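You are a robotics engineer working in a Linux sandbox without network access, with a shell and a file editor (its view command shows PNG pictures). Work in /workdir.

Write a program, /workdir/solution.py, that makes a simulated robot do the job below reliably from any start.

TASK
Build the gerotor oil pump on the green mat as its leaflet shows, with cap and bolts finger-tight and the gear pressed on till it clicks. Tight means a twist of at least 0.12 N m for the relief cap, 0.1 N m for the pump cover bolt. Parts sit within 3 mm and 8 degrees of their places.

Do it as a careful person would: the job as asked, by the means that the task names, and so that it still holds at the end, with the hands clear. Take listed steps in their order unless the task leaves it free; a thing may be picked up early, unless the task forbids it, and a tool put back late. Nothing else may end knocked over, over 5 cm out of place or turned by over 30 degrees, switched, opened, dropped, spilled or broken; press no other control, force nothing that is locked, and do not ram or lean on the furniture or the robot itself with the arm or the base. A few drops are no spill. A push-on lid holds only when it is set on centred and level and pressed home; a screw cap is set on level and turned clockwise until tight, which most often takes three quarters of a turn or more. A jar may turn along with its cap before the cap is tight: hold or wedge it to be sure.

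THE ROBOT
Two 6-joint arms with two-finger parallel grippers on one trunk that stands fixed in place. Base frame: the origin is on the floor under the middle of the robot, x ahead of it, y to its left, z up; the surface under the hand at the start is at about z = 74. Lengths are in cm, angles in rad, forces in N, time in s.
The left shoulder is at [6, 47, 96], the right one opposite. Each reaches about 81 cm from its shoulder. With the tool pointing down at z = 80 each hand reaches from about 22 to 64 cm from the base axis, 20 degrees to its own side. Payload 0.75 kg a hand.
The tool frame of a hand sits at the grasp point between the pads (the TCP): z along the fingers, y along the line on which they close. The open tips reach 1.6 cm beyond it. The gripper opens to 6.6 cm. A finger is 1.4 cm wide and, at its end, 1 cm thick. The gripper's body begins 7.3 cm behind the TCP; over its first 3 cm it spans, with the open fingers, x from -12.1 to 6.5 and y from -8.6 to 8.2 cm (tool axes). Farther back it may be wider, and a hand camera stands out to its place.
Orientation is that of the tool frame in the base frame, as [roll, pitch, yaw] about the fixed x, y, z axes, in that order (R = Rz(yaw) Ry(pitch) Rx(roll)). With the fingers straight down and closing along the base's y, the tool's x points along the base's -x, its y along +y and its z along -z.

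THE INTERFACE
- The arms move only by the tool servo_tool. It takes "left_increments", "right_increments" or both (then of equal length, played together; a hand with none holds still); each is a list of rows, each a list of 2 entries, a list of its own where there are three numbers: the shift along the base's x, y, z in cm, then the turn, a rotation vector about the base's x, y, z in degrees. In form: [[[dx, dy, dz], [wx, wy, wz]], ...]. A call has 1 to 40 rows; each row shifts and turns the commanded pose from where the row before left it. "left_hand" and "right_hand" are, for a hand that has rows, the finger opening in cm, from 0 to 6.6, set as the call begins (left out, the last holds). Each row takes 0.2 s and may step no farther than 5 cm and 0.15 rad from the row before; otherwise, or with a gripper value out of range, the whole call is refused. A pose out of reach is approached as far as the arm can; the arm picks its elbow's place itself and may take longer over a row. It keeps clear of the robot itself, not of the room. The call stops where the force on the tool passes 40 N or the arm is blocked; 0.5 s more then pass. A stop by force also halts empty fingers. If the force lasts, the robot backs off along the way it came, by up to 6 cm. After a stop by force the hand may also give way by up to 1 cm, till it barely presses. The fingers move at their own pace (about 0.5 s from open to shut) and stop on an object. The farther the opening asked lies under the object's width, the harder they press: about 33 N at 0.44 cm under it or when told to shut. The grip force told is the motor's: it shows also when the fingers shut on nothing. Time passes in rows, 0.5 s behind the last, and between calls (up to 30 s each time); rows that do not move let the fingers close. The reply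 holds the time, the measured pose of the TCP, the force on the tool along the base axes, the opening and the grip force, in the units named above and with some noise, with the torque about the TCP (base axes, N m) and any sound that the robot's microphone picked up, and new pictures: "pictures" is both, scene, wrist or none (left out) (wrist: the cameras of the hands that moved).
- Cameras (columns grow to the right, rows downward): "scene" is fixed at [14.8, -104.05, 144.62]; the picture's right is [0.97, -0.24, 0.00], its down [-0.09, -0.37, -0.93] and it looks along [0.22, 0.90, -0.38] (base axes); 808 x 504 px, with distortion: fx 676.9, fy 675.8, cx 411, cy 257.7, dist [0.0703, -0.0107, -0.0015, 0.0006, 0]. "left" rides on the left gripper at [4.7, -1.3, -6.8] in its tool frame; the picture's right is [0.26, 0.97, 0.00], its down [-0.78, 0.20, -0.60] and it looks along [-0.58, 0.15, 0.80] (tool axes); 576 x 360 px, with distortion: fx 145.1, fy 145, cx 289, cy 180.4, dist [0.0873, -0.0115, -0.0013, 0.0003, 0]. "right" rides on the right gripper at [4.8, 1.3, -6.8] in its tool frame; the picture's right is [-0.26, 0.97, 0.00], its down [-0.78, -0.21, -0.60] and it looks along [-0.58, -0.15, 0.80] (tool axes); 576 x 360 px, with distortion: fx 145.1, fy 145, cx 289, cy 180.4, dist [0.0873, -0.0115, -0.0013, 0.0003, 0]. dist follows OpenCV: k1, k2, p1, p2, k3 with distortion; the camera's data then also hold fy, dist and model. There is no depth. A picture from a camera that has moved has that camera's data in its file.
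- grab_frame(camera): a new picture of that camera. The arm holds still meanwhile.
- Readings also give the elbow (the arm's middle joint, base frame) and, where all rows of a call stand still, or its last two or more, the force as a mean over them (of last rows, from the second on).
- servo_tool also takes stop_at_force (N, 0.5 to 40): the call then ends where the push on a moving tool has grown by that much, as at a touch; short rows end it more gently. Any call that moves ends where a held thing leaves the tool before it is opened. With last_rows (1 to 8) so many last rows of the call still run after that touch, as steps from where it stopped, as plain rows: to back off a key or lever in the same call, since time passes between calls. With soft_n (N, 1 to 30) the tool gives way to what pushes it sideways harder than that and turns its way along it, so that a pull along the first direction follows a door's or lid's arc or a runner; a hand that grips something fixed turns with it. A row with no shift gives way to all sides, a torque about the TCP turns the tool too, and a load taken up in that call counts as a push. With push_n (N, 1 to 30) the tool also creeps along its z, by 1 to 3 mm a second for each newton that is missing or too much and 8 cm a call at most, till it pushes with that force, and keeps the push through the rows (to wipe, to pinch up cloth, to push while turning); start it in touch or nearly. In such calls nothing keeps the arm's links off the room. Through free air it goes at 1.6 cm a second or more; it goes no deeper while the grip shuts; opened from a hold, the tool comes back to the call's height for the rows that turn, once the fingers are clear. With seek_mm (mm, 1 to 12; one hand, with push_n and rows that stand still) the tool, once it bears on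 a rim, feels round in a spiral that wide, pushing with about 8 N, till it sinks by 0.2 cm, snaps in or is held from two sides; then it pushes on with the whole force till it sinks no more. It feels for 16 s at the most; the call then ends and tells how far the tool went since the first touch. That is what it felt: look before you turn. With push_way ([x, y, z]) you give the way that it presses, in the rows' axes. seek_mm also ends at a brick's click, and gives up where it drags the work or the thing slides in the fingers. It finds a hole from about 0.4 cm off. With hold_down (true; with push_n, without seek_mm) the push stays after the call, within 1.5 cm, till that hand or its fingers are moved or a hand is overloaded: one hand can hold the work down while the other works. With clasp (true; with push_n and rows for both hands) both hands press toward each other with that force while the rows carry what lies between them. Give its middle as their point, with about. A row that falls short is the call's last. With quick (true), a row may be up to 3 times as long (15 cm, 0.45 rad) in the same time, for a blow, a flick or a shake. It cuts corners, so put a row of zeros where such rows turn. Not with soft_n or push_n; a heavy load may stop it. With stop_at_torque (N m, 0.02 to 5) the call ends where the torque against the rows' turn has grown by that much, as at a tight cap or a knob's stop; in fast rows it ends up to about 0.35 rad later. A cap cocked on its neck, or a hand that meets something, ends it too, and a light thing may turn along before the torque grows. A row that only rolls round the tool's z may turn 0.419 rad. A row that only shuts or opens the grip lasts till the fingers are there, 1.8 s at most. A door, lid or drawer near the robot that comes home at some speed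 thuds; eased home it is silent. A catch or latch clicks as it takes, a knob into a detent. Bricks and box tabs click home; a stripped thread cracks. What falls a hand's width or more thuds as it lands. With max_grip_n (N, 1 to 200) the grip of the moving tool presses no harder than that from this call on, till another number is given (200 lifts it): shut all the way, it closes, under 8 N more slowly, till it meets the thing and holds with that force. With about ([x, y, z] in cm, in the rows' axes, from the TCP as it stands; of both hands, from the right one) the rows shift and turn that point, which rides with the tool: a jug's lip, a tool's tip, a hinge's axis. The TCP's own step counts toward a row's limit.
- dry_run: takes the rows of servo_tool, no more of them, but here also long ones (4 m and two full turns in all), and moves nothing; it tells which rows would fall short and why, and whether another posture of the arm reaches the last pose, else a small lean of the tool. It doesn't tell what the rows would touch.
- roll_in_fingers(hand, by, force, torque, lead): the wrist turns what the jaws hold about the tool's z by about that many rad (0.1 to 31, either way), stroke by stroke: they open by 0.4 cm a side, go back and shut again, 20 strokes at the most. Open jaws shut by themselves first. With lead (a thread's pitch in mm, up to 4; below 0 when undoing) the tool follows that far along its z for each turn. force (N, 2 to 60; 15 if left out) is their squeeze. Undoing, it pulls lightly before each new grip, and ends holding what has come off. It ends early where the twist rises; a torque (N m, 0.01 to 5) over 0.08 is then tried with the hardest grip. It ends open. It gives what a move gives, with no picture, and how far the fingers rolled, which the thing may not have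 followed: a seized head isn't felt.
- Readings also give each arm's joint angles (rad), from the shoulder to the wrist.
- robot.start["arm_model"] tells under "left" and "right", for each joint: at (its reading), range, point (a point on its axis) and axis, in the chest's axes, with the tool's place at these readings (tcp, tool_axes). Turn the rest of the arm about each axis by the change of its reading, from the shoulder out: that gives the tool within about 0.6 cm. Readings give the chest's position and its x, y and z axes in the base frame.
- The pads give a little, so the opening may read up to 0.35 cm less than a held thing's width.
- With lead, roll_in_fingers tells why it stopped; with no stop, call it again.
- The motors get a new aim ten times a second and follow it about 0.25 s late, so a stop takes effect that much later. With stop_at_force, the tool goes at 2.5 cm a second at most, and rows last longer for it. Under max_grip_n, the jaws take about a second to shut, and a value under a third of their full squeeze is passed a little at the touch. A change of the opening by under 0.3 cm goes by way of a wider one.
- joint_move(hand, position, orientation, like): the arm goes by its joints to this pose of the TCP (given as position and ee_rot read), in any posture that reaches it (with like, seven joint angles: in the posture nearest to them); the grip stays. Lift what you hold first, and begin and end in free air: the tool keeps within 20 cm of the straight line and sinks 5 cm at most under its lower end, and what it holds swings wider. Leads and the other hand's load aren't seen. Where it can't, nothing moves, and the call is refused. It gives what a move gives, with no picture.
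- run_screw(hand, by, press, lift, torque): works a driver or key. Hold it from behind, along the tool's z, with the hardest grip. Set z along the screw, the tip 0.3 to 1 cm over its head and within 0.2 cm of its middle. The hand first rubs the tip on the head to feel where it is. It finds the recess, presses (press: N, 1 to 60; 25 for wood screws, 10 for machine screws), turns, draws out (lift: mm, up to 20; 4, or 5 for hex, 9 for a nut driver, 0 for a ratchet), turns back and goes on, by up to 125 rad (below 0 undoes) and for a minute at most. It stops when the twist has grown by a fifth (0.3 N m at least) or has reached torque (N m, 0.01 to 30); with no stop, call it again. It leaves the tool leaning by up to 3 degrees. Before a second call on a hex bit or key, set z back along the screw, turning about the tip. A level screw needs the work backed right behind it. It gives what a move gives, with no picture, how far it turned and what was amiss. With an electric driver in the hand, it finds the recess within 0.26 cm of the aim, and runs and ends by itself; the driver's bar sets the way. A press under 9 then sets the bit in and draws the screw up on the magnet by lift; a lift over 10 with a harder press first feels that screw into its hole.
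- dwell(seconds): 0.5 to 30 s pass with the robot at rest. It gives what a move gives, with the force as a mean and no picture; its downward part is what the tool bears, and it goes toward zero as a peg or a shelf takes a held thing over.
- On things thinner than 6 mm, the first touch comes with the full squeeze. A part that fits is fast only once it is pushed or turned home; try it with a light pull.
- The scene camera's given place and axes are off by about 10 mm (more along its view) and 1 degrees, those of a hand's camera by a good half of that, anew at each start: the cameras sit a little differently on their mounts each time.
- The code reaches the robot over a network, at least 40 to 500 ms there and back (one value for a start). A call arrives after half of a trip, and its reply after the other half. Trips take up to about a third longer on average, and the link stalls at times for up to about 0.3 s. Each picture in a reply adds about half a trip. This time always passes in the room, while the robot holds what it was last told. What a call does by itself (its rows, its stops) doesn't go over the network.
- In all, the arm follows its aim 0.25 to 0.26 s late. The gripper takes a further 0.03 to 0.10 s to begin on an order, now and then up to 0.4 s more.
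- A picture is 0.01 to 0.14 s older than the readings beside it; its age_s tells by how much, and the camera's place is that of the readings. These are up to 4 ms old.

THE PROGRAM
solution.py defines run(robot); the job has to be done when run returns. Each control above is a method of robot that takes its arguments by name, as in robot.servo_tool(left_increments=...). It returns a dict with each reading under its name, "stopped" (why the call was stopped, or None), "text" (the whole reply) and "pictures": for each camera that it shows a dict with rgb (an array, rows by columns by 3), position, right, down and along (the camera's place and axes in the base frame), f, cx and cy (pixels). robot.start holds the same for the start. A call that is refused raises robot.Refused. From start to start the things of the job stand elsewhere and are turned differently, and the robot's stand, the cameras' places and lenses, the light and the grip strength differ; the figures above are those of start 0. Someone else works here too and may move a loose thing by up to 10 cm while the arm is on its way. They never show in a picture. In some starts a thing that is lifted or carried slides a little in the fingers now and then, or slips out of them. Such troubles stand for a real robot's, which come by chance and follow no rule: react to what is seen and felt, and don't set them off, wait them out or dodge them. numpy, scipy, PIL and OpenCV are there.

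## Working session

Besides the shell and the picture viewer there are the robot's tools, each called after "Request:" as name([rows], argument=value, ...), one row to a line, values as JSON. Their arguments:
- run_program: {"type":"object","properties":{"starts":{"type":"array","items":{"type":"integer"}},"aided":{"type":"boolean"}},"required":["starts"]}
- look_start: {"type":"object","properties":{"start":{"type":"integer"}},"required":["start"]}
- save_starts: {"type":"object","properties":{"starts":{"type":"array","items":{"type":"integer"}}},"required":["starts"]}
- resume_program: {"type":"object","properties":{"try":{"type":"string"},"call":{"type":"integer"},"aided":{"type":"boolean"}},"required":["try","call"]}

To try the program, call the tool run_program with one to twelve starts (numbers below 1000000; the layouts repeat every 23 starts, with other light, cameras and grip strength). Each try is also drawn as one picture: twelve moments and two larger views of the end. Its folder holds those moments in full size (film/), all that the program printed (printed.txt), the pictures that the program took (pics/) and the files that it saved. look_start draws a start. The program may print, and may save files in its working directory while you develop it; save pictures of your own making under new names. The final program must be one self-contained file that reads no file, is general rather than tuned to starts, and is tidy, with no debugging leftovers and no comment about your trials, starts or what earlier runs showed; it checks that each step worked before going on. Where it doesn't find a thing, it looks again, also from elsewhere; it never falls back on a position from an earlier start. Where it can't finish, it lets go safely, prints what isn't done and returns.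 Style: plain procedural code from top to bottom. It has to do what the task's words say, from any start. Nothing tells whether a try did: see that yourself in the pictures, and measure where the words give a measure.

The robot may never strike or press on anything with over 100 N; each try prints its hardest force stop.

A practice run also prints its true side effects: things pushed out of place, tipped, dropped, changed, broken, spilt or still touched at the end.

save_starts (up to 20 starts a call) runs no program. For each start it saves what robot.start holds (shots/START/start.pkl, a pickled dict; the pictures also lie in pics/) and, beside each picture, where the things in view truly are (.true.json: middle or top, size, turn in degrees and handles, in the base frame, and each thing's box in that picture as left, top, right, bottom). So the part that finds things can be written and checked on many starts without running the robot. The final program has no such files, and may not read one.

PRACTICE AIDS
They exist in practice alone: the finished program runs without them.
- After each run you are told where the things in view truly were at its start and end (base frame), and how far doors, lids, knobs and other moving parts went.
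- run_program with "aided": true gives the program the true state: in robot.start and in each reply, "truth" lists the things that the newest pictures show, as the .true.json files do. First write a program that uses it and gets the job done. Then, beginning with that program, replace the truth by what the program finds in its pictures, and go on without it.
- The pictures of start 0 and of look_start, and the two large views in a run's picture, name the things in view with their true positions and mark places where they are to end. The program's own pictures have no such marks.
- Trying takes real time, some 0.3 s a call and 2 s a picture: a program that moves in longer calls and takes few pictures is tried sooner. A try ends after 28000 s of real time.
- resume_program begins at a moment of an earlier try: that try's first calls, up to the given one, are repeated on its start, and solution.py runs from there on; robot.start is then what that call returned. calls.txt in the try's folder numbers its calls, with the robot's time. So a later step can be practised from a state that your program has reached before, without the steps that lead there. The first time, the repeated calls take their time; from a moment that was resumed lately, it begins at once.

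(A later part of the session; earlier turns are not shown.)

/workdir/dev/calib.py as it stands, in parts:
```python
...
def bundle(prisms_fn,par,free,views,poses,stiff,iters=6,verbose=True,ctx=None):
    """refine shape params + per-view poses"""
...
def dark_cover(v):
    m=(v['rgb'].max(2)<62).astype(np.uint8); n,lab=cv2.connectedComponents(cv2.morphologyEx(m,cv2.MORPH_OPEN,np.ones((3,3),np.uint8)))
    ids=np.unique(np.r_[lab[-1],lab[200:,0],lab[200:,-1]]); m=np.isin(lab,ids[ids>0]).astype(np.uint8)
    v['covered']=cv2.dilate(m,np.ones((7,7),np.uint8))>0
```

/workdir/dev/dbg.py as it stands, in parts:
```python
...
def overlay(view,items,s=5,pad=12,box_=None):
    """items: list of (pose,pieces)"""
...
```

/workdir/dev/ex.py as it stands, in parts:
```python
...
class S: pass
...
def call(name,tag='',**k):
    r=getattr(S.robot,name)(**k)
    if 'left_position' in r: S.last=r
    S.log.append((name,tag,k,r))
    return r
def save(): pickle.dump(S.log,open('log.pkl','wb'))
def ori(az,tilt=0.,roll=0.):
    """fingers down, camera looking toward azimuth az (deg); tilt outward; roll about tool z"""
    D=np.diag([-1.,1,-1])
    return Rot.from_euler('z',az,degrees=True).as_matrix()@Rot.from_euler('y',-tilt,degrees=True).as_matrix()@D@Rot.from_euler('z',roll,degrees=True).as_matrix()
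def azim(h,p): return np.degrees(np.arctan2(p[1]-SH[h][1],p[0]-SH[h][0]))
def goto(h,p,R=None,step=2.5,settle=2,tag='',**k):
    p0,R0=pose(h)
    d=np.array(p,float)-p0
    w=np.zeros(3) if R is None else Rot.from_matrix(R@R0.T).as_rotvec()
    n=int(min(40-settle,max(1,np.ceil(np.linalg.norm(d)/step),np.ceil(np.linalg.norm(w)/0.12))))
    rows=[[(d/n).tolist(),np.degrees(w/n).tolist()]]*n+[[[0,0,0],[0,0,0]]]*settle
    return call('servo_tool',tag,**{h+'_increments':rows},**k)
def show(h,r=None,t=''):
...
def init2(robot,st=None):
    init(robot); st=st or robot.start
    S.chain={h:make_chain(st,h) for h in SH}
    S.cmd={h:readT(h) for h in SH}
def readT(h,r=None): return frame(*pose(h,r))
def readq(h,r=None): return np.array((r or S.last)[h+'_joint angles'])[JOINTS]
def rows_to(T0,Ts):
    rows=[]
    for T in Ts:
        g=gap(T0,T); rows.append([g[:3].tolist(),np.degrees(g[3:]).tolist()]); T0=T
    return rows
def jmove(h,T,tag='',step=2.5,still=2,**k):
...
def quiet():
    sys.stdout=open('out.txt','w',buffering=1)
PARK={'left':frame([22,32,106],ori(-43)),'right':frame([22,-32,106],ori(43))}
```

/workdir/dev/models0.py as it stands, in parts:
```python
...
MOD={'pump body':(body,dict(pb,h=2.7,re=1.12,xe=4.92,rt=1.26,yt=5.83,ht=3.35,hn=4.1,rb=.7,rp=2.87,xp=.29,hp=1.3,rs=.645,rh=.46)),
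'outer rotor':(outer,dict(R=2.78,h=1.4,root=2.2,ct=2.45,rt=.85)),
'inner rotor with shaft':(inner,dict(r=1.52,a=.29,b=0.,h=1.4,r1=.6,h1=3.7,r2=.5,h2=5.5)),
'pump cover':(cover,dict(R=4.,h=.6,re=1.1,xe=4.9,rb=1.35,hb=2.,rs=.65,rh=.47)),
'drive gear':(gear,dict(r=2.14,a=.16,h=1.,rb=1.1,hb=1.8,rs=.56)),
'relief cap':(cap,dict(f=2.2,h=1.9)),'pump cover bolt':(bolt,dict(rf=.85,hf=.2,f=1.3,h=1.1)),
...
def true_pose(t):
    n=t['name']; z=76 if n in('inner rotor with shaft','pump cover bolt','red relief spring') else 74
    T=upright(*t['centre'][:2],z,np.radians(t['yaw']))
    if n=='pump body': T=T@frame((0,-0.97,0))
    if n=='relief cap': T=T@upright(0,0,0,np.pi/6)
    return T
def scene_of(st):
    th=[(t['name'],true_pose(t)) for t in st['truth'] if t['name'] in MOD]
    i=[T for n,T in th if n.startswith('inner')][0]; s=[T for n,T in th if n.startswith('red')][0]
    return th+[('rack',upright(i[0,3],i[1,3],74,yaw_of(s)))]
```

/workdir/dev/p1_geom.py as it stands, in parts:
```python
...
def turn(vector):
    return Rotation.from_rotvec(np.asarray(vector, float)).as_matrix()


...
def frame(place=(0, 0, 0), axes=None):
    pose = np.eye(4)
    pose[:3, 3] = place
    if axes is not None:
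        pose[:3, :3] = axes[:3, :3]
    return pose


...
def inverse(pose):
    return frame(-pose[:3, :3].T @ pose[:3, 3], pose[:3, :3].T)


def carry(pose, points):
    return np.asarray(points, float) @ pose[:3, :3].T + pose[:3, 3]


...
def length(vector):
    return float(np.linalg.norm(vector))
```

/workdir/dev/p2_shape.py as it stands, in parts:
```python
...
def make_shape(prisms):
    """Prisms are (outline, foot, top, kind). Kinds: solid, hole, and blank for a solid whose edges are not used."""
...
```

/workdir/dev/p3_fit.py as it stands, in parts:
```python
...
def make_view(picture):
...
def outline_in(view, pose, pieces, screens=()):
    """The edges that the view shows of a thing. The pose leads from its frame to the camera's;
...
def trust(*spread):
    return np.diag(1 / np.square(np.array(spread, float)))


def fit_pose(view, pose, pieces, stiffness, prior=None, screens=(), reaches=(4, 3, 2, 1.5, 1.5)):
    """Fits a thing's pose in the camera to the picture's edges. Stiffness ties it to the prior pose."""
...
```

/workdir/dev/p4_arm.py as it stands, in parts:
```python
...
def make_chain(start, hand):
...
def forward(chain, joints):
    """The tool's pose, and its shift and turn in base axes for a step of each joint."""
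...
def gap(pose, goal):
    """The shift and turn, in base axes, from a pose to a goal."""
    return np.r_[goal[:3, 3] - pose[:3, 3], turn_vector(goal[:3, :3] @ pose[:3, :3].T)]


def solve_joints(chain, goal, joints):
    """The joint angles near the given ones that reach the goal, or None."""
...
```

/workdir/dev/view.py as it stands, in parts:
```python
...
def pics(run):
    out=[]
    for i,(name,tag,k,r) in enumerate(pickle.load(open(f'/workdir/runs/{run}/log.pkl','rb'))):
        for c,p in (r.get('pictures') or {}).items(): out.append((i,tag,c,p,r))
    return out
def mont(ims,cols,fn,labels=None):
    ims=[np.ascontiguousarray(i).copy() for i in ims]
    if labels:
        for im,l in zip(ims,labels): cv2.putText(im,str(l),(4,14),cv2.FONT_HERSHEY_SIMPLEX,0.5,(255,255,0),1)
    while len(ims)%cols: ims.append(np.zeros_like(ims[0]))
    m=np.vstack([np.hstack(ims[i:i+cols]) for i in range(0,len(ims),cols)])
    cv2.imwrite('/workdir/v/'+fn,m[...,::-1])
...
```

```bash
cd /workdir/dev; cat > c_shapes.py <<'E'
from models0 import *
import sys,os
np.set_printoptions(suppress=True,precision=2,linewidth=200)
cams=pickle.load(open('cams.pkl','rb')); V={}; TH={}
for run in set(c['run'] for c in cams):
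    TH[run]=scene_of(pickle.load(open(f'../runs/{run}/start.pkl','rb')))
    for i,tag,h,p,r in pics(run): V[run,i]=p
PAR=pickle.load(open('par.pkl','rb')) if os.path.exists('par.pkl') else {n:p for n,(f,p) in MOD.items()}
SHP={n:make_shape(MOD[n][0](PAR[n])) for n in MOD}
FIX={'pump body':['R'],'outer rotor':[],'pump cover':[],'inner rotor with shaft':[],'drive gear':[]}
ims=[]
for n,(fn,_) in MOD.items():
    L=[]
    for c in cams:
        if c['score']<.6: continue
        for m,P in TH[c['run']]:
            if m!=n: continue
            pose=inverse(c['C'])@P; ctr=pose[:3,3] if n!='rack' else carry(pose,[10,0,0])
            if ctr[2]>0 and np.abs(ctr[:2]/ctr[2]).max()<(.9 if n!='rack' else 1.3) and ctr[1]/ctr[2]<0.1: L.append((length(ctr),c,pose))
    L.sort(key=lambda x:x[0]); views=[];poses=[];ctx=[]
    for d,c,pose in L[:22]:
        v=make_view(V[c['run'],c['i']]); dark_cover(v); sc=[(SHP[m],inverse(c['C'])@P) for m,P in TH[c['run']] if m!=n and (m=='rack' or n=='rack')]
        if len(outline_in(v,pose,[(SHP[n],np.eye(4))],sc)['points'])>20: views.append(v); poses.append(pose); ctx.append(sc)
    print(n,len(views),round(L[0][0],1),round(L[:22][-1][0],1))
    PAR[n],poses=bundle(fn,PAR[n],[k for k in PAR[n] if k not in FIX.get(n,[])],views,poses,trust(.1,.1,.02,.004,.004,.03 if n!='rack' else .003) if n!='pump body' else trust(.3,.3,.3,.02,.02,.02),4,ctx=ctx)
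    s=make_shape(fn(PAR[n])); ims+=[sq(overlay(v,[(p,[(s,np.eye(4))])],8,6),330) for v,p in list(zip(views,poses))[1:8:4]]
pickle.dump(PAR,open('par.pkl','wb')); mont(ims[2:],6,'a.png')
E
time python3 c_shapes.py | grep -v ^scores
```

```text
pump body 22 14.1 26.6
{'h': (2.752, 0.008), 're': (1.125, 0.002), 'xe': (4.913, 0.003), 'rt': (1.3, 0.002), 'yt': (5.83, 0.003), 'ht': (3.156, 0.01), 'rn': (0.914, 0.002), 'hn': (4.071, 0.01), 'rb': (0.676, 0.002), 'rp': (2.865, 0.001), 'xp': (0.291, 0.002), 'hp': (1.37, 0.009), 'rs': (0.635, 0.002), 'xs': (-0.006, 0.004), 'rh': (0.448, 0.002)}
outer rotor 22 11.3 21.0
{'R': (2.744, 0.003), 'h': (1.398, 0.008), 'root': (2.203, 0.002), 'ct': (2.363, 0.014), 'rt': (0.818, 0.012)}
inner rotor with shaft 18 12.4 29.7
{'r': (1.503, 0.003), 'a': (0.314, 0.003), 'b': (0.008, 0.003), 'h': (1.314, 0.01), 'r1': (0.597, 0.004), 'h1': (3.557, 0.023), 'r2': (0.489, 0.003), 'h2': (5.431, 0.012)}
pump cover 19 18.2 41.0
{'R': (3.98, 0.003), 'h': (0.629, 0.007), 're': (1.123, 0.003), 'xe': (4.889, 0.005), 'rb': (1.38, 0.003), 'hb': (1.937, 0.008), 'rs': (0.659, 0.005), 'rh': (0.459, 0.004)}
drive gear 21 13.8 27.0
{'r': (2.139, 0.002), 'a': (0.171, 0.001), 'h': (0.927, 0.006), 'rb': (1.084, 0.002), 'hb': (1.702, 0.007), 'rs': (0.571, 0.003)}
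relief cap 20 13.7 25.1
{'f': (2.152, 0.005), 'h': (1.868, 0.01)}
pump cover bolt 22 10.7 15.6
{'rf': (0.868, 0.3), 'hf': (0.054, 0.044), 'f': (1.263, 0.006), 'h': (1.117, 0.039)}
brass relief plunger 20 15.6 23.1
{'r': (0.582, 0.003), 'h': (1.443, 0.01)}
red relief spring 22 10.5 18.7
{'r': (0.552, 0.003), 'h': (1.213, 0.035)}
rack 22 12.2 18.4
{'x0': (-2.836, 0.035), 'x1': (22.964, 0.033), 'w': (1.608, 0.002), 'h': (1.935, 0.012)}
real	0m58.556s
user	0m57.127s
sys	0m1.288s
```

View /workdir/v/a.png

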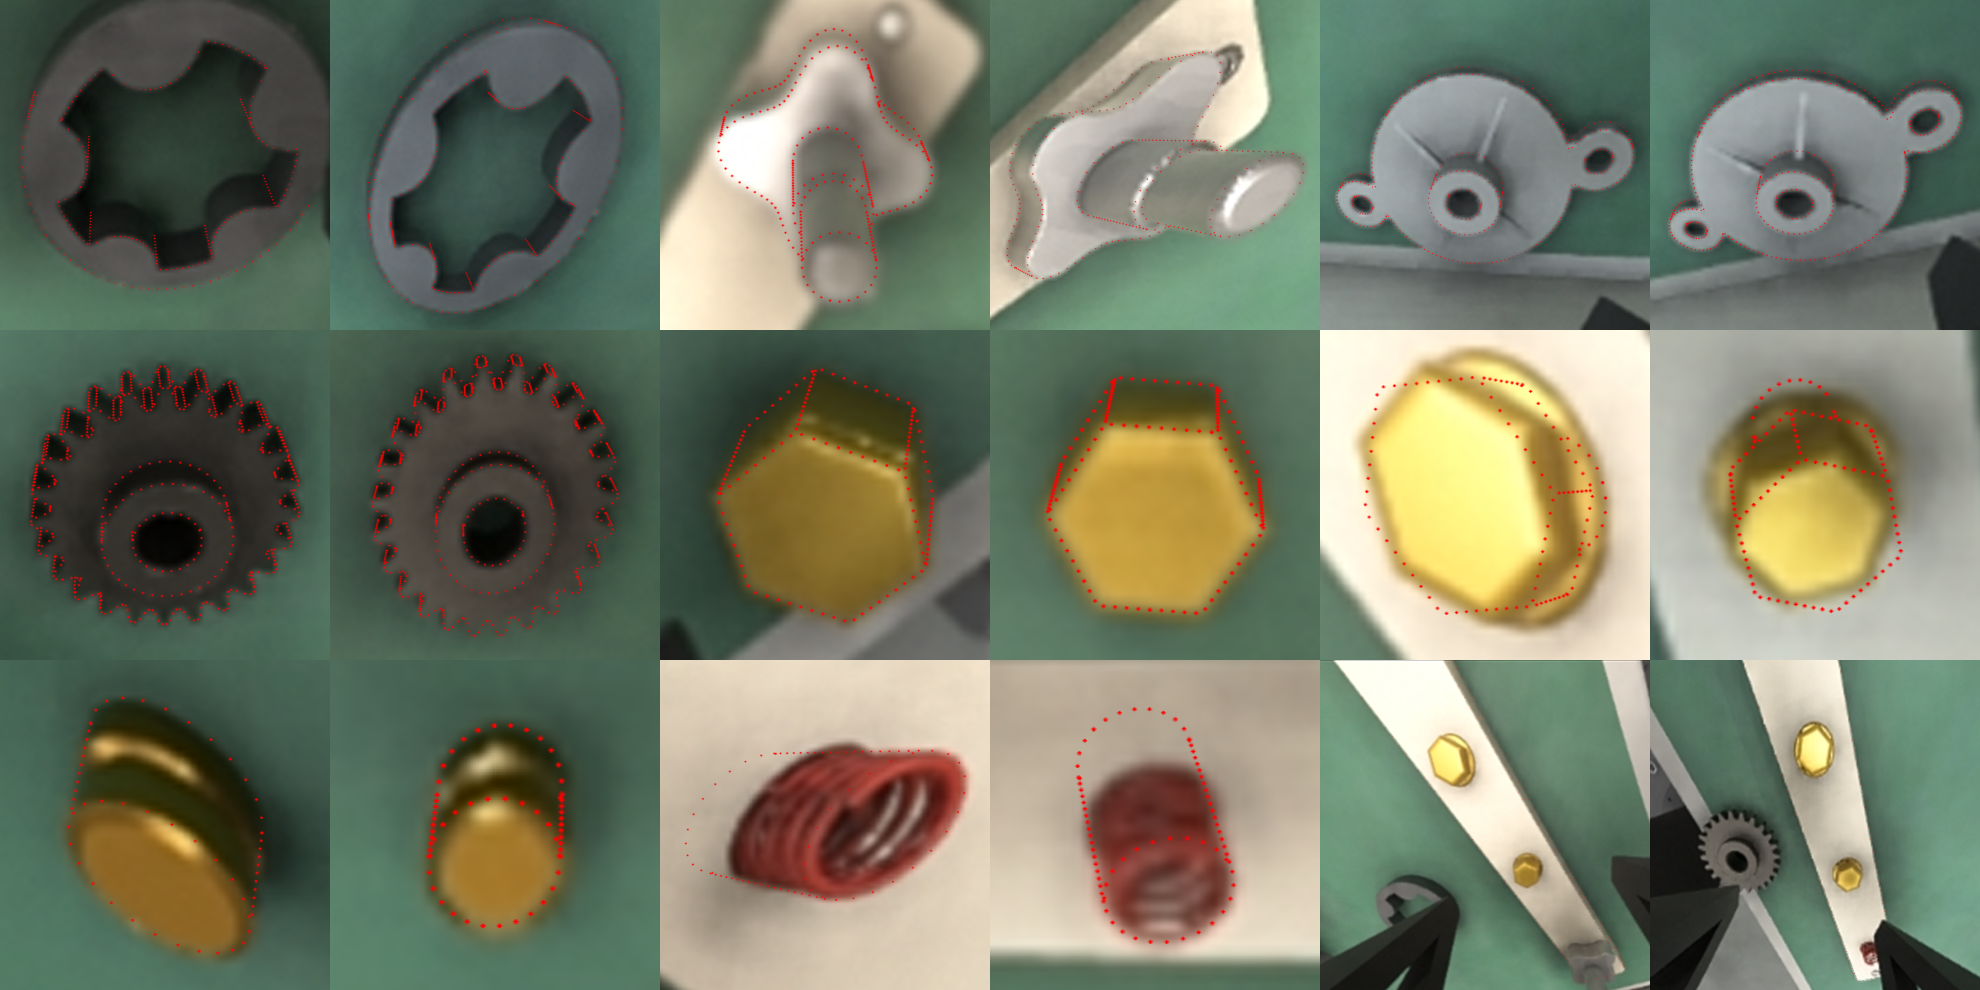

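```bash
cd /workdir/dev
python3 - <<'E'
import re,pickle
s=open('models0.py').read()
s=s.replace("    if n=='relief cap': T","    if n in('relief cap','pump cover bolt'): T")
open('models0.py','w').write(s)
P=pickle.load(open('par.pkl','rb')); P['pump cover bolt']=dict(rf=.85,hf=.18,f=1.3,h=1.1); pickle.dump(P,open('par.pkl','wb'))
E
cat > c_all2.py <<'E'
from models0 import *
from p4_arm import *
PAR=pickle.load(open('par.pkl','rb')); SH={n:make_shape(MOD[n][0](PAR[n])) for n in MOD}
cams=pickle.load(open('cams.pkl','rb')); V={}; TH={}; mounts=pickle.load(open('mounts.pkl','rb'))
for run in set(c['run'] for c in cams):
    TH[run]=scene_of(pickle.load(open(f'../runs/{run}/start.pkl','rb')))
    for i,tag,h,p,r in pics(run): V[run,i]=p
for c in cams:
    v=make_view(V[c['run'],c['i']]); dark_cover(v); O=c['O']; T=c['T']
    pcs=[(SH[n],inverse(O)@P) for n,P in TH[c['run']] if length(P[:2,3]-T[:2,3])<(28 if n!='rack' else 35)]
    f=fit_pose(v,inverse(c['C'])@O,pcs,trust(1,1,1,.06,.06,.06),reaches=(3,2,1.5,1.5))
    c['C']=O@inverse(f['pose']); c['Tt']=c['C']@inverse(mounts[c['s'],c['h']]); c['score']=f['score']; c['info']=f['information']
pickle.dump(cams,open('cams.pkl','wb'))
E
python3 c_all2.py
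cat > c_kin.py <<'E'
from models0 import *
from p4_arm import *
np.set_printoptions(suppress=True,precision=2,linewidth=200)
cams=pickle.load(open('cams.pkl','rb'))
def torques(ch,q):
    T,J=forward(ch,q); 
    return np.array([np.sin(q[1])+.0, J[2,2]/30, J[2,3]/20,J[2,4]/20, J[2,1]/50])
for s in (2,20,11,8):
  st=pickle.load(open(f'../shots/{s}/start.pkl','rb'))
  for h in ('left','right'):
    L=[c for c in cams if c['s']==s and c['h']==h and c['score']>.58]
    if not L: continue
    ch=make_chain(st,h)
    for mode in ('const','joints','joints+flex','+tool'):
        A=[];b=[];W=[]
        for c in L:
            T,J=forward(ch,c['q']); g=gap(c['T'],c['Tt']); R=c['T'][:3,:3]; RR=np.kron(np.eye(2),R)
            cols=[np.eye(6)] if mode=='const' else [J]
            if 'flex' in mode or 'tool' in mode: cols+=[J[:,[1]]*(J[2,1]/50-np.sign(J[2,1])*.9),J[:,[2]]*(J[2,2]/30-np.sign(J[2,2])*.9),J[:,[4]]*J[2,4]/20]
            if 'tool' in mode: cols+=[RR*.1*[10,10,10,1,1,1]]
            A.append(np.hstack(cols)); b.append(g)
        A=np.array(A); b=np.array(b); w=np.array([1,1,1,10,10,10])/.07
        Aw=(A*w[:,None]).reshape(-1,A.shape[2]); x=np.linalg.solve(Aw.T@Aw+np.eye(A.shape[2])*(4 if mode!='const' else .01),Aw.T@(b*w).ravel()); r=b-A@x
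        print(s,h,len(L),mode.ljust(12),'mm',r[:,:3].std(0)*10,'deg',np.degrees(r[:,3:].std(0)),np.degrees(x[:9]) if mode!='const' else '',x[9:]*[10,10,10,5.7,5.7,5.7] if 'tool' in mode else '')
E
python3 c_kin.py
```

```text
2 left 22 const        mm [1.14 1.09 0.73] deg [0.22 0.51 0.39]  
2 left 22 joints       mm [1.53 1.21 0.68] deg [0.31 0.22 0.18] [-0.91 -0.73  1.03  3.06 -0.67 -2.54] 
2 left 22 joints+flex  mm [1.45 0.9  1.05] deg [0.28 0.24 0.18] [-0.91 -0.91  1.44  3.06 -1.28 -2.55  0.97 -3.25  0.78] 
2 left 22 +tool        mm [0.98 0.63 0.69] deg [0.21 0.25 0.19] [-0.81 -1.09  1.11  3.04 -0.84 -2.43 -0.52  0.59 -1.81] [ 1.76  1.37  2.08  0.04 -0.4   0.  ]
2 right 20 const        mm [1.04 1.29 0.74] deg [0.37 0.38 0.19]  
2 right 20 joints       mm [1.2  1.5  1.07] deg [0.32 0.32 0.15] [-0.02 -0.77  1.28  0.59 -1.13  0.98] 
2 right 20 joints+flex  mm [1.07 1.44 0.92] deg [0.34 0.34 0.15] [-0.02 -1.08  1.74  0.6  -1.66  0.97  0.2  -1.95  1.23] 
2 right 20 +tool        mm [0.47 0.8  0.64] deg [0.29 0.23 0.15] [-0.09 -0.24  1.05  0.68 -1.54  0.96 -0.08 -0.3   1.21] [ 2.19  0.69 -4.28  0.09 -0.35 -0.09]
20 left 20 const        mm [1.14 1.42 0.7 ] deg [0.53 0.29 0.14]  
20 left 20 joints       mm [1.21 2.77 0.9 ] deg [0.46 0.29 0.09] [ 0.82 -0.53  0.95 -0.5  -1.74  2.42] 
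20 left 20 joints+flex  mm [0.96 2.32 1.09] deg [0.38 0.48 0.08] [ 0.81 -0.98  1.69 -0.49 -2.71  2.42  0.22 -2.17 -1.92] 
20 left 20 +tool        mm [0.97 1.62 0.73] deg [0.3  0.27 0.09] [ 0.71 -0.03  1.23 -0.3  -2.88  2.09  0.48 -1.19 -1.15] [ 1.91 -1.03 -5.64 -0.38 -0.56 -0.14]
20 right 15 const        mm [2.41 1.48 2.19] deg [0.5  0.92 0.58]  
20 right 15 joints       mm [1.1  2.68 0.94] deg [0.25 0.18 0.16] [ 0.84  1.46 -2.74 -4.53  3.61 -0.07] 
20 right 15 joints+flex  mm [1.11 2.59 1.  ] deg [0.27 0.19 0.16] [ 0.84  1.17 -2.62 -4.53  3.62 -0.07 -1.44  1.87 -0.78] 
20 right 15 +tool        mm [0.57 2.51 1.02] deg [0.27 0.26 0.16] [ 0.9   1.38 -2.74 -4.55  3.48  0.01 -1.38  1.87  0.28] [ 1.41 -0.56 -1.34 -0.09  0.24 -0.01]
11 left 14 const        mm [1.54 1.81 0.8 ] deg [0.29 0.6  0.26]  
11 left 14 joints       mm [0.63 1.58 1.17] deg [0.19 0.11 0.17] [-0.91 -1.45  2.    3.67 -1.84 -0.86] 
11 left 14 joints+flex  mm [0.69 1.59 0.68] deg [0.2  0.19 0.17] [-0.91 -2.21  2.64  3.68 -2.43 -0.87 -1.76  1.28 -1.19] 
11 left 14 +tool        mm [0.65 1.25 0.51] deg [0.18 0.11 0.17] [-1.1  -1.68  2.11  4.01 -2.17 -1.22 -2.27  2.88 -1.53] [ 1.05 -1.3  -2.6  -0.37 -0.33 -0.04]
11 right 18 const        mm [1.71 1.57 0.66] deg [0.83 0.82 1.14]  
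11 right 18 joints       mm [0.73 0.91 0.58] deg [0.14 0.29 0.06] [ 2.45  0.22 -0.36 -6.24  0.04 -0.67] 
11 right 18 joints+flex  mm [0.62 0.89 0.49] deg [0.14 0.35 0.06] [ 2.45  0.09 -0.21 -6.24 -0.16 -0.67 -0.24 -0.02 -0.82] 
11 right 18 +tool        mm [0.57 0.32 0.49] deg [0.1  0.23 0.06] [ 2.37  0.87 -0.54 -6.19 -0.38 -0.71  0.07  0.43 -0.1 ] [ 1.15  0.68 -4.89  0.03 -0.21 -0.06]
8 left 16 const        mm [2.68 1.74 1.33] deg [0.67 0.97 0.89]  
8 left 16 joints       mm [2.13 1.28 0.97] deg [0.27 0.38 0.08] [ 3.31  0.9  -1.68 -9.3   0.64  4.63] 
8 left 16 joints+flex  mm [1.46 0.99 0.64] deg [0.45 0.59 0.08] [  3.31   0.88  -2.04  -9.3    0.84   4.63  -1.68   3.42 -26.1 ] 
8 left 16 +tool        mm [1.   0.42 0.68] deg [0.23 0.32 0.08] [  3.4    1.57  -2.19  -9.41   0.35   4.86  -1.1    3.71 -15.19] [ 1.75 -0.   -4.84  0.13 -0.42  0.09]
```

```bash
cd /workdir
cat > solution.py <<'E'
import sys; sys.path.insert(0,'/workdir/dev')
from ex import *
np.set_printoptions(suppress=True,precision=1,linewidth=200)
def run(robot):
    quiet(); init2(robot)
    pickle.dump(robot.start,open('start.pkl','wb'))
    h='left'; ch=S.chain[h]
    def rep(t):
        qc=solve_joints(ch,S.cmd[h],readq(h)); qm=solve_joints(ch,readT(h),readq(h))
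        print(t.ljust(14),S.last['time'],'e',(qc-qm)*1e3,'q',(qm-rep.q0)*1e3,'F',S.last[h+'_force']); return qm
    def stepq(dq,t,still=0):
        qc=solve_joints(ch,S.cmd[h],readq(h)); T=forward(ch,qc+np.array(dq)*1e-3)[0]
        call('servo_tool',t,**{h+'_increments':rows_to(S.cmd[h],[T]*(1+still))}); S.cmd[h]=T; rep(t)
    try:
        jmove('right',PARK['right'])
        p=np.array([42,12,84.]); rep.q0=np.zeros(6)
        jmove(h,frame(p+[0,0,8],ori(azim(h,p))),still=0)
        jmove(h,frame(p,ori(azim(h,p))),still=0); rep.q0=rep('arrive')
        for i in range(3): call('dwell',seconds=1.0); rep('dwell')
        for i in range(2): stepq([0]*6,'still')
        for i in range(10): stepq([2]*6,'+2')
        for i in range(2): stepq([0]*6,'still')
        for i in range(12): stepq([-2]*6,'-2')
        for i in range(2): stepq([0]*6,'still')
        stepq([20]*6,'+20'); stepq([0]*6,'still'); stepq([0]*6,'still'); stepq([-20]*6,'-20'); stepq([0]*6,'still'); stepq([0]*6,'still')
        call('dwell',seconds=10.0); rep('dwell10')
    finally: save()
E
```

```text
(no output)
```

Request:
run_program(starts=[8])

```text
start 8: the program ran to its end; ended at 49 s after 41 calls; force stops 0; side effects: none; picture: runs/007_start8/film.png
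truly, at the start (base frame, cm): pump body middle [52.1, 0.1, 76.0], turned 99.0 degrees; outer rotor middle [40.0, 15.0, 74.7], turned 13.0 degrees; inner rotor with shaft middle [32.5, 20.1, 78.2], turned -65.0 degrees; pump cover middle [59.8, 19.5, 75.0], turned -82.0 degrees; brass relief plunger middle [47.8, -14.3, 74.8], turned 112.0 degrees; red relief spring middle [32.5, 0.5, 76.1], turned -90.0 degrees; pump cover bolt middle [32.5, 12.0, 75.8], turned -90.0 degrees; pump cover bolt middle [32.5, 6.5, 75.8], turned -90.0 degrees; relief cap middle [46.7, 16.1, 74.9], turned 88.0 degrees; drive gear middle [40.1, 5.9, 74.9], turned -86.0 degrees; fuel injector middle [37.8, -22.2, 78.3], turned -90.0 degrees; injector grommet middle [31.0, -21.8, 74.7], turned -90.0 degrees; fuel injector middle [37.8, -27.2, 78.3], turned -90.0 degrees; injector grommet middle [31.0, -26.8, 74.7], turned -90.0 degrees; fuel injector middle [37.8, -32.2, 78.3], turned -90.0 degrees; injector grommet middle [31.0, -31.8, 74.7], turned -90.0 degrees
truly, at the end (base frame, cm): pump body middle [52.1, 0.1, 76.0], turned 99.0 degrees; outer rotor middle [40.0, 15.0, 74.7], turned 13.0 degrees; inner rotor with shaft middle [32.5, 20.1, 78.2], turned -65.0 degrees; pump cover middle [59.8, 19.5, 75.0], turned -82.0 degrees; brass relief plunger middle [47.8, -14.3, 74.8], turned 112.0 degrees; red relief spring middle [32.5, 0.5, 76.1], turned -90.0 degrees; pump cover bolt middle [32.5, 12.0, 75.8], turned -90.0 degrees; pump cover bolt middle [32.5, 6.5, 75.8], turned -90.0 degrees; relief cap middle [46.7, 16.1, 74.9], turned 88.0 degrees; drive gear middle [40.1, 5.9, 74.9], turned -86.0 degrees; fuel injector middle [37.8, -32.2, 78.3], turned -90.0 degrees; fuel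 injector middle [37.8, -27.2, 78.3], turned -90.0 degrees; fuel injector middle [37.8, -37.2, 78.3], turned -90.0 degrees; injector grommet middle [31.0, -31.8, 74.7], turned -90.0 degrees; injector grommet middle [31.0, -36.8, 74.7], turned -90.0 degrees; rail spacer middle [31.0, -42.3, 76.0], turned -90.0 degrees
```

```bash
cd /workdir; cat runs/007_start8/out.txt
```

```text
arrive         7.2 e [  5.8  14.4  -7.8 -11.6   2.4   6.9] q [ 765.9  634.5 1353.2   11.6 1145.8   -7.3] F [2.1, -1.8, 3.5]
dwell          8.7 e [  6.1  13.2 -10.  -11.6   3.7   7.2] q [-0.3  1.2  2.2  0.  -1.4 -0.3] F [0.4, -0.7, 4.2]
dwell          10.3 e [  6.   13.1 -11.6 -11.7   5.4   7.1] q [-0.2  1.2  3.9  0.  -3.2 -0.2] F [0.6, -0.6, 3.8]
dwell          11.8 e [  5.9  11.3  -9.8 -11.6   3.4   7. ] q [-0.2  3.1  2.  -0.  -1.1 -0.2] F [-0.7, 0.2, 3.1]
still          12.6 e [  6.1  11.2 -10.4 -11.6   4.1   7.2] q [-0.3  3.2  2.6  0.  -1.7 -0.3] F [-0.7, 0.1, 3.0]
still          13.4 e [  6.   11.2 -11.  -11.6   4.8   7.1] q [-0.2  3.2  3.2  0.  -2.4 -0.2] F [-0.9, 0.2, 2.4]
+2             14.2 e [  7.7  14.  -14.9  -9.7  10.8   8.9] q [ 0.1  2.4  9.1  0.  -6.5 -0. ] F [3.4, -2.2, 3.4]
+2             14.9 e [  6.7  13.2 -13.6  -7.6   6.4   7.7] q [ 3.1  5.2  9.8 -0.  -0.1  3.1] F [-5.1, 5.7, 1.9]
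+2             15.7 e [  4.8  15.1 -16.6  -4.6  10.6   5.4] q [ 7.   5.3 14.8 -1.  -2.2  7.4] F [3.2, -2.6, 3.6]
+2             16.5 e [  5.8  17.6 -20.9  -9.2  10.3   9.2] q [ 7.9  4.8 21.   5.6  0.1  5.6] F [-4.0, 3.4, 2.4]
+2             17.2 e [  5.3  18.9 -22.   -7.3  12.2   8.7] q [10.5  5.5 24.2  5.7  0.2  8.1] F [3.7, -3.3, 3.3]
+2             18.0 e [  7.6  20.1 -24.  -15.3  14.   12.1] q [10.2  6.3 28.2 15.7  0.3  6.7] F [-3.1, 4.3, 1.8]
+2             18.8 e [  8.1  21.9 -23.5 -13.4  14.8  12.6] q [11.7  6.5 29.7 15.8  1.6  8.3] F [-0.7, 2.5, 3.2]
+2             19.5 e [  6.8  24.  -25.  -10.4  16.3  13. ] q [15.   6.5 33.2 14.8  2.1  9.9] F [-0.4, 1.6, 3.0]
+2             20.3 e [  6.1  23.5 -22.7  -9.6  16.5  12.7] q [17.7  8.9 32.9 16.   3.9 12.1] F [1.7, -1.1, 3.9]
+2             21.1 e [  4.7  19.3 -24.4  -8.1  11.5  11.3] q [21.1 15.1 36.6 16.4 10.9 15.6] F [-6.7, 7.1, 1.5]
still          21.8 e [  4.4  19.2 -24.5  -8.1  11.7  11. ] q [21.4 15.2 36.7 16.5 10.7 15.8] F [-4.8, 4.7, 2.7]
still          22.6 e [  4.4  19.2 -24.5  -8.   11.7  12. ] q [21.4 15.2 36.7 16.4 10.7 14.9] F [-5.2, 5.5, 1.9]
-2             23.4 e [  2.2  15.9 -24.7 -10.1   7.1   9.8] q [21.5 16.5 34.9 16.4 13.3 15.1] F [-2.8, 3.3, 3.1]
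-2             24.2 e [  1.1  13.  -22.5 -11.9   5.9   8.6] q [20.7 17.4 30.7 16.3 12.5 14.3] F [-3.9, 3.5, 2.4]
-2             24.9 e [ -0.4  12.2 -26.3 -11.8   6.4   5.3] q [20.2 16.2 32.5 14.1  9.9 15.6] F [-6.9, 5.8, -0.2]
-2             25.7 e [ -0.2  10.1 -22.2 -13.6   8.4   3.5] q [18.  16.3 26.4 13.9  5.9 15.4] F [-1.2, 0.2, 2.4]
-2             26.4 e [  0.3   7.9 -24.1 -15.5   8.5   4. ] q [15.5 16.5 26.3 13.8  3.9 12.8] F [-8.5, 9.1, -0.6]
-2             27.2 e [  0.1   6.6 -21.7 -15.2   4.4   0.8] q [13.7 15.8 21.9 11.6  6.  14. ] F [-8.3, 7.4, -1.0]
-2             28.0 e [  2.6   4.7 -23.4 -17.9   6.7  10.7] q [ 9.2 15.7 21.6 12.2  1.6  2.2] F [0.1, -0.5, 0.5]
-2             28.8 e [  1.8   2.3 -24.2 -17.6   5.9   9. ] q [ 8.  16.1 20.4 10.   0.4  1.9] F [-2.5, 2.5, -0.6]
-2             29.6 e [  1.7  -0.6 -22.7 -17.4   3.3   5.9] q [ 6.1 17.  16.9  7.8  1.1  2.9] F [-5.2, 4.1, -1.6]
-2             30.4 e [  0.4  -2.2 -25.2 -15.    9.4   3. ] q [ 5.4 16.6 17.4  3.4 -7.   3.9] F [1.8, -3.1, 0.1]
-2             31.2 e [  1.3  -4.7 -24.5 -15.9   5.1   3.3] q [ 2.5 17.1 14.7  2.2 -4.8  1.5] F [-3.8, 3.3, -2.1]
-2             32.0 e [  2.8  -5.5 -25.7 -17.8   5.1   6.8] q [-1.  15.9 13.9  2.1 -6.7 -3.9] F [-1.5, 2.3, -1.5]
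still          32.8 e [  2.5  -6.3 -24.8 -13.4   7.    7.8] q [-0.8 16.7 13.  -2.3 -8.7 -4.9] F [0.8, -0.9, -1.4]
still          33.6 e [  2.7  -5.6 -25.4 -13.4   7.9   7.9] q [-0.9 16.  13.6 -2.3 -9.5 -5. ] F [1.1, -1.3, -1.7]
+20            34.3 e [  6.5  13.7 -13.6  -7.2  13.1   9.2] q [15.3 16.7 21.8 11.6  5.3 13.6] F [2.3, -3.0, 1.4]
still          35.1 e [  5.8  15.4 -20.5  -7.3  15.3   8.7] q [16.  15.  28.7 11.7  3.  14.2] F [3.8, -3.0, 2.0]
still          35.9 e [  5.7  14.5 -19.6  -7.3  13.3   8.5] q [16.1 15.9 27.8 11.7  5.  14.4] F [3.0, -2.7, 1.2]
-20            36.6 e [  2.7  -6.3 -22.6 -13.3  -1.1   6.8] q [-0.9 16.7 10.8 -2.3 -0.5 -4. ] F [-4.7, 3.5, -2.7]
still          37.4 e [  3.1  -6.  -21.7 -13.3  -0.4   7.2] q [-1.3 16.4  9.9 -2.3 -1.3 -4.4] F [-4.1, 2.7, -2.3]
still          38.2 e [  3.   -5.1 -21.5 -13.3   0.5   7.1] q [-1.2 15.5  9.7 -2.3 -2.2 -4.2] F [-5.0, 4.3, -2.2]
dwell10        48.7 e [  4.3  -2.8 -16.4 -13.4   2.2   6.5] q [-2.5 13.3  4.6 -2.2 -3.8 -3.6] F [-0.7, 0.0, -1.6]
```

```bash
cd /workdir; cat > solution.py <<'E'
import sys; sys.path.insert(0,'/workdir/dev')
from ex import *
np.set_printoptions(suppress=True,precision=1,linewidth=200)
def run(robot):
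    quiet(); init2(robot)
    pickle.dump(robot.start,open('start.pkl','wb'))
    h='left'; ch=S.chain[h]; p=np.array([42,12,84.]); A=turn(UP*np.radians(azim(h,p)))
    def rep(t):
        g=gap(S.cmd[h],readT(h))
        print(t.ljust(8),S.last['time'],'off',g[:3]@A*10,g[3:]@A*1e3,'pos',(readT(h)[:3,3]-p)@A*10,'F',S.last[h+'_force']@A,np.round(readq(h)*1e3-rep.q0).astype(int))
    def step(d,t,n=1,still=0):
        Ts=[frame(S.cmd[h][:3,3]+A@d*(i+1)/n,S.cmd[h]) for i in range(n)]; Ts+=[Ts[-1]]*still
        call('servo_tool',t,**{h+'_increments':rows_to(S.cmd[h],Ts)}); S.cmd[h]=Ts[-1]; rep(t)
    try:
        rep.q0=0; rep('start'); step([0,0,0],'still'); step([0,0,0],'still')
        jmove(h,frame(p+[0,0,8],ori(azim(h,p))),still=0); rep('high')
        jmove(h,frame(p,ori(azim(h,p))),still=0); rep.q0=readq(h)*1e3; rep('arrive')
        for i in range(5): step([0,0,0],'still')
        step([0,0,0],'still20',20); step([0,0,0],'still20',20)
        for d in ([1.6,0,0],[-1.6,0,0],[0,1.6,0],[0,-1.6,0],[0,0,1.6],[0,0,-1.6],[0,0,-1.6]):
            step(d,str(d),40); step([0,0,0],'still')
        for d in ([1.6,0,0],[-1.6,0,0],[0,1.6,0],[0,-1.6,0],[0,0,1.6],[0,0,-1.6]):
            step(d,str(d),1); step([0,0,0],'still'); step([0,0,0],'still')
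    finally: save()
E
```

```text
(no output)
```

Request:
run_program(starts=[8], aided=true)

```text
start 8: the program ran to its end; ended at 97 s after 43 calls; force stops 0; side effects: none; picture: runs/008_start8/film.png
truly, at the start (base frame, cm): pump body middle [52.1, 0.1, 76.0], turned 99.0 degrees; outer rotor middle [40.0, 15.0, 74.7], turned 13.0 degrees; inner rotor with shaft middle [32.5, 20.1, 78.2], turned -65.0 degrees; pump cover middle [59.8, 19.5, 75.0], turned -82.0 degrees; brass relief plunger middle [47.8, -14.3, 74.8], turned 112.0 degrees; red relief spring middle [32.5, 0.5, 76.1], turned -90.0 degrees; pump cover bolt middle [32.5, 12.0, 75.8], turned -90.0 degrees; pump cover bolt middle [32.5, 6.5, 75.8], turned -90.0 degrees; relief cap middle [46.7, 16.1, 74.9], turned 88.0 degrees; drive gear middle [40.1, 5.9, 74.9], turned -86.0 degrees; fuel injector middle [37.8, -22.2, 78.3], turned -90.0 degrees; injector grommet middle [31.0, -21.8, 74.7], turned -90.0 degrees; fuel injector middle [37.8, -27.2, 78.3], turned -90.0 degrees; injector grommet middle [31.0, -26.8, 74.7], turned -90.0 degrees; fuel injector middle [37.8, -32.2, 78.3], turned -90.0 degrees; injector grommet middle [31.0, -31.8, 74.7], turned -90.0 degrees
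truly, at the end (base frame, cm): pump body middle [52.1, 0.1, 76.0], turned 99.0 degrees; outer rotor middle [40.0, 15.0, 74.7], turned 13.0 degrees; inner rotor with shaft middle [32.5, 20.1, 78.2], turned -65.0 degrees; pump cover middle [59.8, 19.5, 75.0], turned -82.0 degrees; brass relief plunger middle [47.8, -14.3, 74.8], turned 112.0 degrees; red relief spring middle [32.5, 0.5, 76.1], turned -90.0 degrees; pump cover bolt middle [32.5, 12.0, 75.8], turned -90.0 degrees; pump cover bolt middle [32.5, 6.5, 75.8], turned -90.0 degrees; relief cap middle [46.7, 16.1, 74.9], turned 88.0 degrees; drive gear middle [40.1, 5.9, 74.9], turned -86.0 degrees; fuel injector middle [37.8, -22.2, 78.3], turned -90.0 degrees; injector grommet middle [31.0, -21.8, 74.7], turned -90.0 degrees; fuel injector middle [37.8, -27.2, 78.3], turned -90.0 degrees; injector grommet middle [31.0, -26.8, 74.7], turned -90.0 degrees; fuel injector middle [37.8, -32.2, 78.3], turned -90.0 degrees; injector grommet middle [31.0, -31.8, 74.7], turned -90.0 degrees
```

```bash
cd /workdir; cat runs/008_start8/out.txt | tr -s ' '
```

```text
start 0.0 off [0. 0. 0.] [0. 0. 0.] pos [-112.4 90.6 206.5] F [0.2 0.8 0.3] [ 543 145 1433 2 1574 541]
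still 0.8 off [-0.2 -0.4 0.1] [-4.2 1.5 0.2] pos [-112.6 90.3 206.6] F [-4.4 -1.4 -2.9] [ 543 145 1433 3 1576 541]
still 1.6 off [-0.2 -0.4 0.2] [-4.2 1.5 0.2] pos [-112.6 90.3 206.7] F [-4.3 -0.9 -3.8] [ 543 145 1433 3 1576 541]
high 4.0 off [-5.5 2.8 -0.1] [-12.6 7. 6.8] pos [-5.5 2.8 79.9] F [-14.4 -0.3 -1.3] [ 761 541 1253 12 1354 -7]
arrive 5.3 off [-0.9 0.8 5.3] [-12.6 -9. 2.7] pos [-0.9 0.8 5.3] F [2.6 0.9 5.3] [0 0 0 0 0 0]
still 6.1 off [-0.8 0.9 5. ] [-12.6 -9. 2.7] pos [-0.8 0.9 5. ] F [2.4 0.5 4.9] [ 0 0 2 0 -2 0]
still 6.9 off [-1. 0.9 4.8] [-10.6 -9. 2.7] pos [-1. 0.9 4.8] F [ 1.6 -0. 4.2] [ 0 0 2 0 -2 0]
still 7.6 off [-1.1 0.9 4.5] [-10.6 -7. 2.7] pos [-1.1 0.9 4.5] F [1.3 0.3 3.9] [ 0 0 4 0 -4 0]
still 8.4 off [-1. 0.7 4.1] [-10.6 -7. 2.7] pos [-1. 0.7 4.1] F [ 0.1 -1.3 3.8] [ 0 0 4 0 -4 0]
still 9.2 off [-1.1 0.7 3.8] [-10.6 -7. 2.7] pos [-1.1 0.7 3.8] F [ 0.6 -0.4 3.6] [ 0 1 4 0 -4 0]
still20 13.7 off [-1.8 0.9 2.7] [-10.6 -4. 1.7] pos [-1.8 0.9 2.7] F [-1.6 0.1 2.5] [ 2 1 6 0 -4 0]
still20 18.3 off [-2.3 0.7 1.7] [-10.6 -2. 1.7] pos [-2.3 0.7 1.7] F [-3. 0.5 2.8] [ 2 3 7 0 -4 0]
[1.6, 0, 0] 26.9 off [-3.5 -0.1 1.5] [-10.6 -2. -0.3] pos [12.5 -0.1 1.5] F [-15.6 -0.3 1.4] [ 4 54 -85 0 38 0]
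still 27.6 off [-3.6 -0. 1.7] [-10.6 0. -0.3] pos [12.4 -0. 1.7] F [-13.9 0.1 -0.1] [ 4 54 -87 0 40 0]
[-1.6, 0, 0] 36.2 off [ -5.9 0.2 -16.2] [-10.6 33. -0.1] pos [ -5.9 0.2 -16.2] F [17.1 0.7 -4.4] [ 4 43 0 0 0 -1]
still 37.0 off [ -5.9 0.2 -16. ] [-10.6 33. -0.1] pos [ -5.9 0.2 -16. ] F [16.1 -0.8 -3.3] [ 4 41 0 0 -2 -1]
[0, 1.6, 0] 45.5 off [ -7.4 -0.9 -15.3] [-12.6 31. -2.1] pos [ -7.4 15.1 -15.3] F [ 6.8 0.2 -5.4] [-27 36 9 0 -6 -33]
still 46.3 off [ -7.4 -0.8 -15.1] [-12.6 31. -0.1] pos [ -7.4 15.2 -15.1] F [ 6.9 -0.2 -4.1] [-27 36 9 0 -6 -33]
[0, -1.6, 0] 54.9 off [ -6.8 1.3 -13.1] [-10.6 28. -1.1] pos [ -6.8 1.3 -13.1] F [ 5.2 -0.3 -3.9] [ 0 31 11 0 -6 -5]
still 55.6 off [ -6.8 1.3 -13. ] [-10.6 28. -1.1] pos [ -6.8 1.3 -13. ] F [ 5.6 1.5 -4. ] [ 0 31 11 0 -6 -5]
[0, 0, 1.6] 64.2 off [ -9. 0.5 -19.4] [-10.6 40. -1.1] pos [-9. 0.5 -3.4] F [ 0.8 -0.2 -7.2] [ 2 17 2 -2 29 -3]
still 65.0 off [ -8.8 0.6 -18.8] [-10.6 38. -1.1] pos [-8.8 0.6 -2.8] F [ 2.6 0.5 -6.2] [ 2 15 0 -2 29 -3]
[0, 0, -1.6] 73.5 off [-3.3 0.2 -2.8] [-10.6 9. -1.2] pos [-3.3 0.2 -2.8] F [6.6 0. 1.8] [ 2 14 4 0 0 -3]
still 74.3 off [-3.3 0.3 -2.9] [-10.6 9. -1.2] pos [-3.3 0.3 -2.9] F [ 6.2 -0.2 0.2] [ 2 14 4 0 0 -3]
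[0, 0, -1.6] 82.9 off [-2.6 -0.3 4.8] [-10.6 -5. -1.3] pos [ -2.6 -0.3 -11.2] F [-0.5 0.2 4.9] [ 4 20 23 0 -42 -3]
still 83.7 off [-2.7 -0.4 4.5] [-10.6 -5. -1.3] pos [ -2.7 -0.4 -11.5] F [-1.4 1.4 3.9] [ 4 20 23 0 -42 -3]
[1.6, 0, 0] 84.4 off [-5.8 -0.3 1.6] [-10.6 -2. -2.3] pos [ 10.2 -0.3 -14.4] F [-14.9 0.1 1. ] [ 4 69 -57 0 -6 -1]
still 85.2 off [-5. -0.4 1.5] [-10.6 -2. -2.3] pos [ 11. -0.4 -14.5] F [-14.9 0.3 1.5] [ 4 73 -61 0 -4 -1]
still 85.9 off [-4.9 -0.4 1.5] [-10.6 -2. -2.3] pos [ 11.1 -0.4 -14.5] F [-14.9 -0.4 1. ] [ 4 73 -62 0 -4 -1]
[-1.6, 0, 0] 86.7 off [ -8. -0.5 -16.3] [-10.6 35. -2.1] pos [ -8. -0.5 -32.3] F [16.4 0.5 -6.5] [ 4 64 21 0 -42 -3]
still 87.5 off [ -8.7 -0.5 -15.9] [-10.6 35. -2.1] pos [ -8.7 -0.5 -31.9] F [17.1 1.1 -5.4] [ 4 61 27 0 -44 -3]
still 88.2 off [ -8.8 -0.2 -16. ] [-10.6 35. -2.1] pos [ -8.8 -0.2 -32. ] F [15.6 -0.3 -5. ] [ 4 59 27 0 -44 -3]
[0, 1.6, 0] 89.0 off [ -9.1 -2.6 -15.9] [-11.6 35. -0.1] pos [ -9.1 13.4 -31.9] F [10.4 -0.1 -5. ] [-24 61 27 0 -44 -29]
still 89.7 off [ -9.1 -2.1 -15.7] [-11.6 35. -2.1] pos [ -9.1 13.9 -31.7] F [ 9.1 -1. -5.5] [-26 59 27 0 -44 -31]
still 90.5 off [ -9. -2. -15.5] [-12.6 33. -2.1] pos [ -9. 14. -31.5] F [ 7.7 -0. -4.7] [-26 59 27 0 -44 -31]
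[0, -1.6, 0] 91.3 off [ -8.7 2.2 -15. ] [-10.6 33. -2.1] pos [ -8.7 2.2 -31. ] F [ 1.6 0. -5.9] [ -1 57 28 0 -44 -7]
still 92.0 off [ -8.5 1.9 -14.7] [-10.6 33. -2.1] pos [ -8.5 1.9 -30.7] F [ 3.9 0.3 -5.7] [ 0 57 27 0 -44 -7]
still 92.8 off [ -8.3 1.8 -14.4] [-10.6 32. -2.1] pos [ -8.3 1.8 -30.4] F [ 4.1 0.4 -5.7] [ 0 57 27 0 -44 -7]
[0, 0, 1.6] 93.5 off [ -9.9 1.7 -18.7] [-10.5 40. -2.1] pos [ -9.9 1.7 -18.7] F [-0.3 0.5 -6.6] [-1 38 16 0 -7 -5]
still 94.3 off [ -9.7 1.6 -18.2] [-10.5 40. -2.1] pos [ -9.7 1.6 -18.2] F [-0.9 0.6 -7.8] [ 0 38 16 0 -6 -5]
still 95.1 off [ -9.3 1.4 -17.7] [-10.5 40. -2.1] pos [ -9.3 1.4 -17.7] F [ 0.1 0.6 -6.4] [ 0 38 16 0 -6 -5]
[0, 0, -1.6] 95.8 off [-3.7 1.5 -2.6] [-10.6 10. -1.2] pos [ -3.7 1.5 -18.6] F [8.4 0.2 0.7] [ 0 38 18 0 -39 -7]
still 96.6 off [-3.9 1.3 -3.3] [-10.6 10. -1.2] pos [ -3.9 1.3 -19.3] F [8.2 0.7 0.8] [ 0 38 20 0 -40 -7]
still 97.3 off [-4.1 1.3 -3.4] [-10.6 10. -1.2] pos [ -4.1 1.3 -19.4] F [8.6 1. 0.8] [ 0 38 20 0 -40 -7]
```

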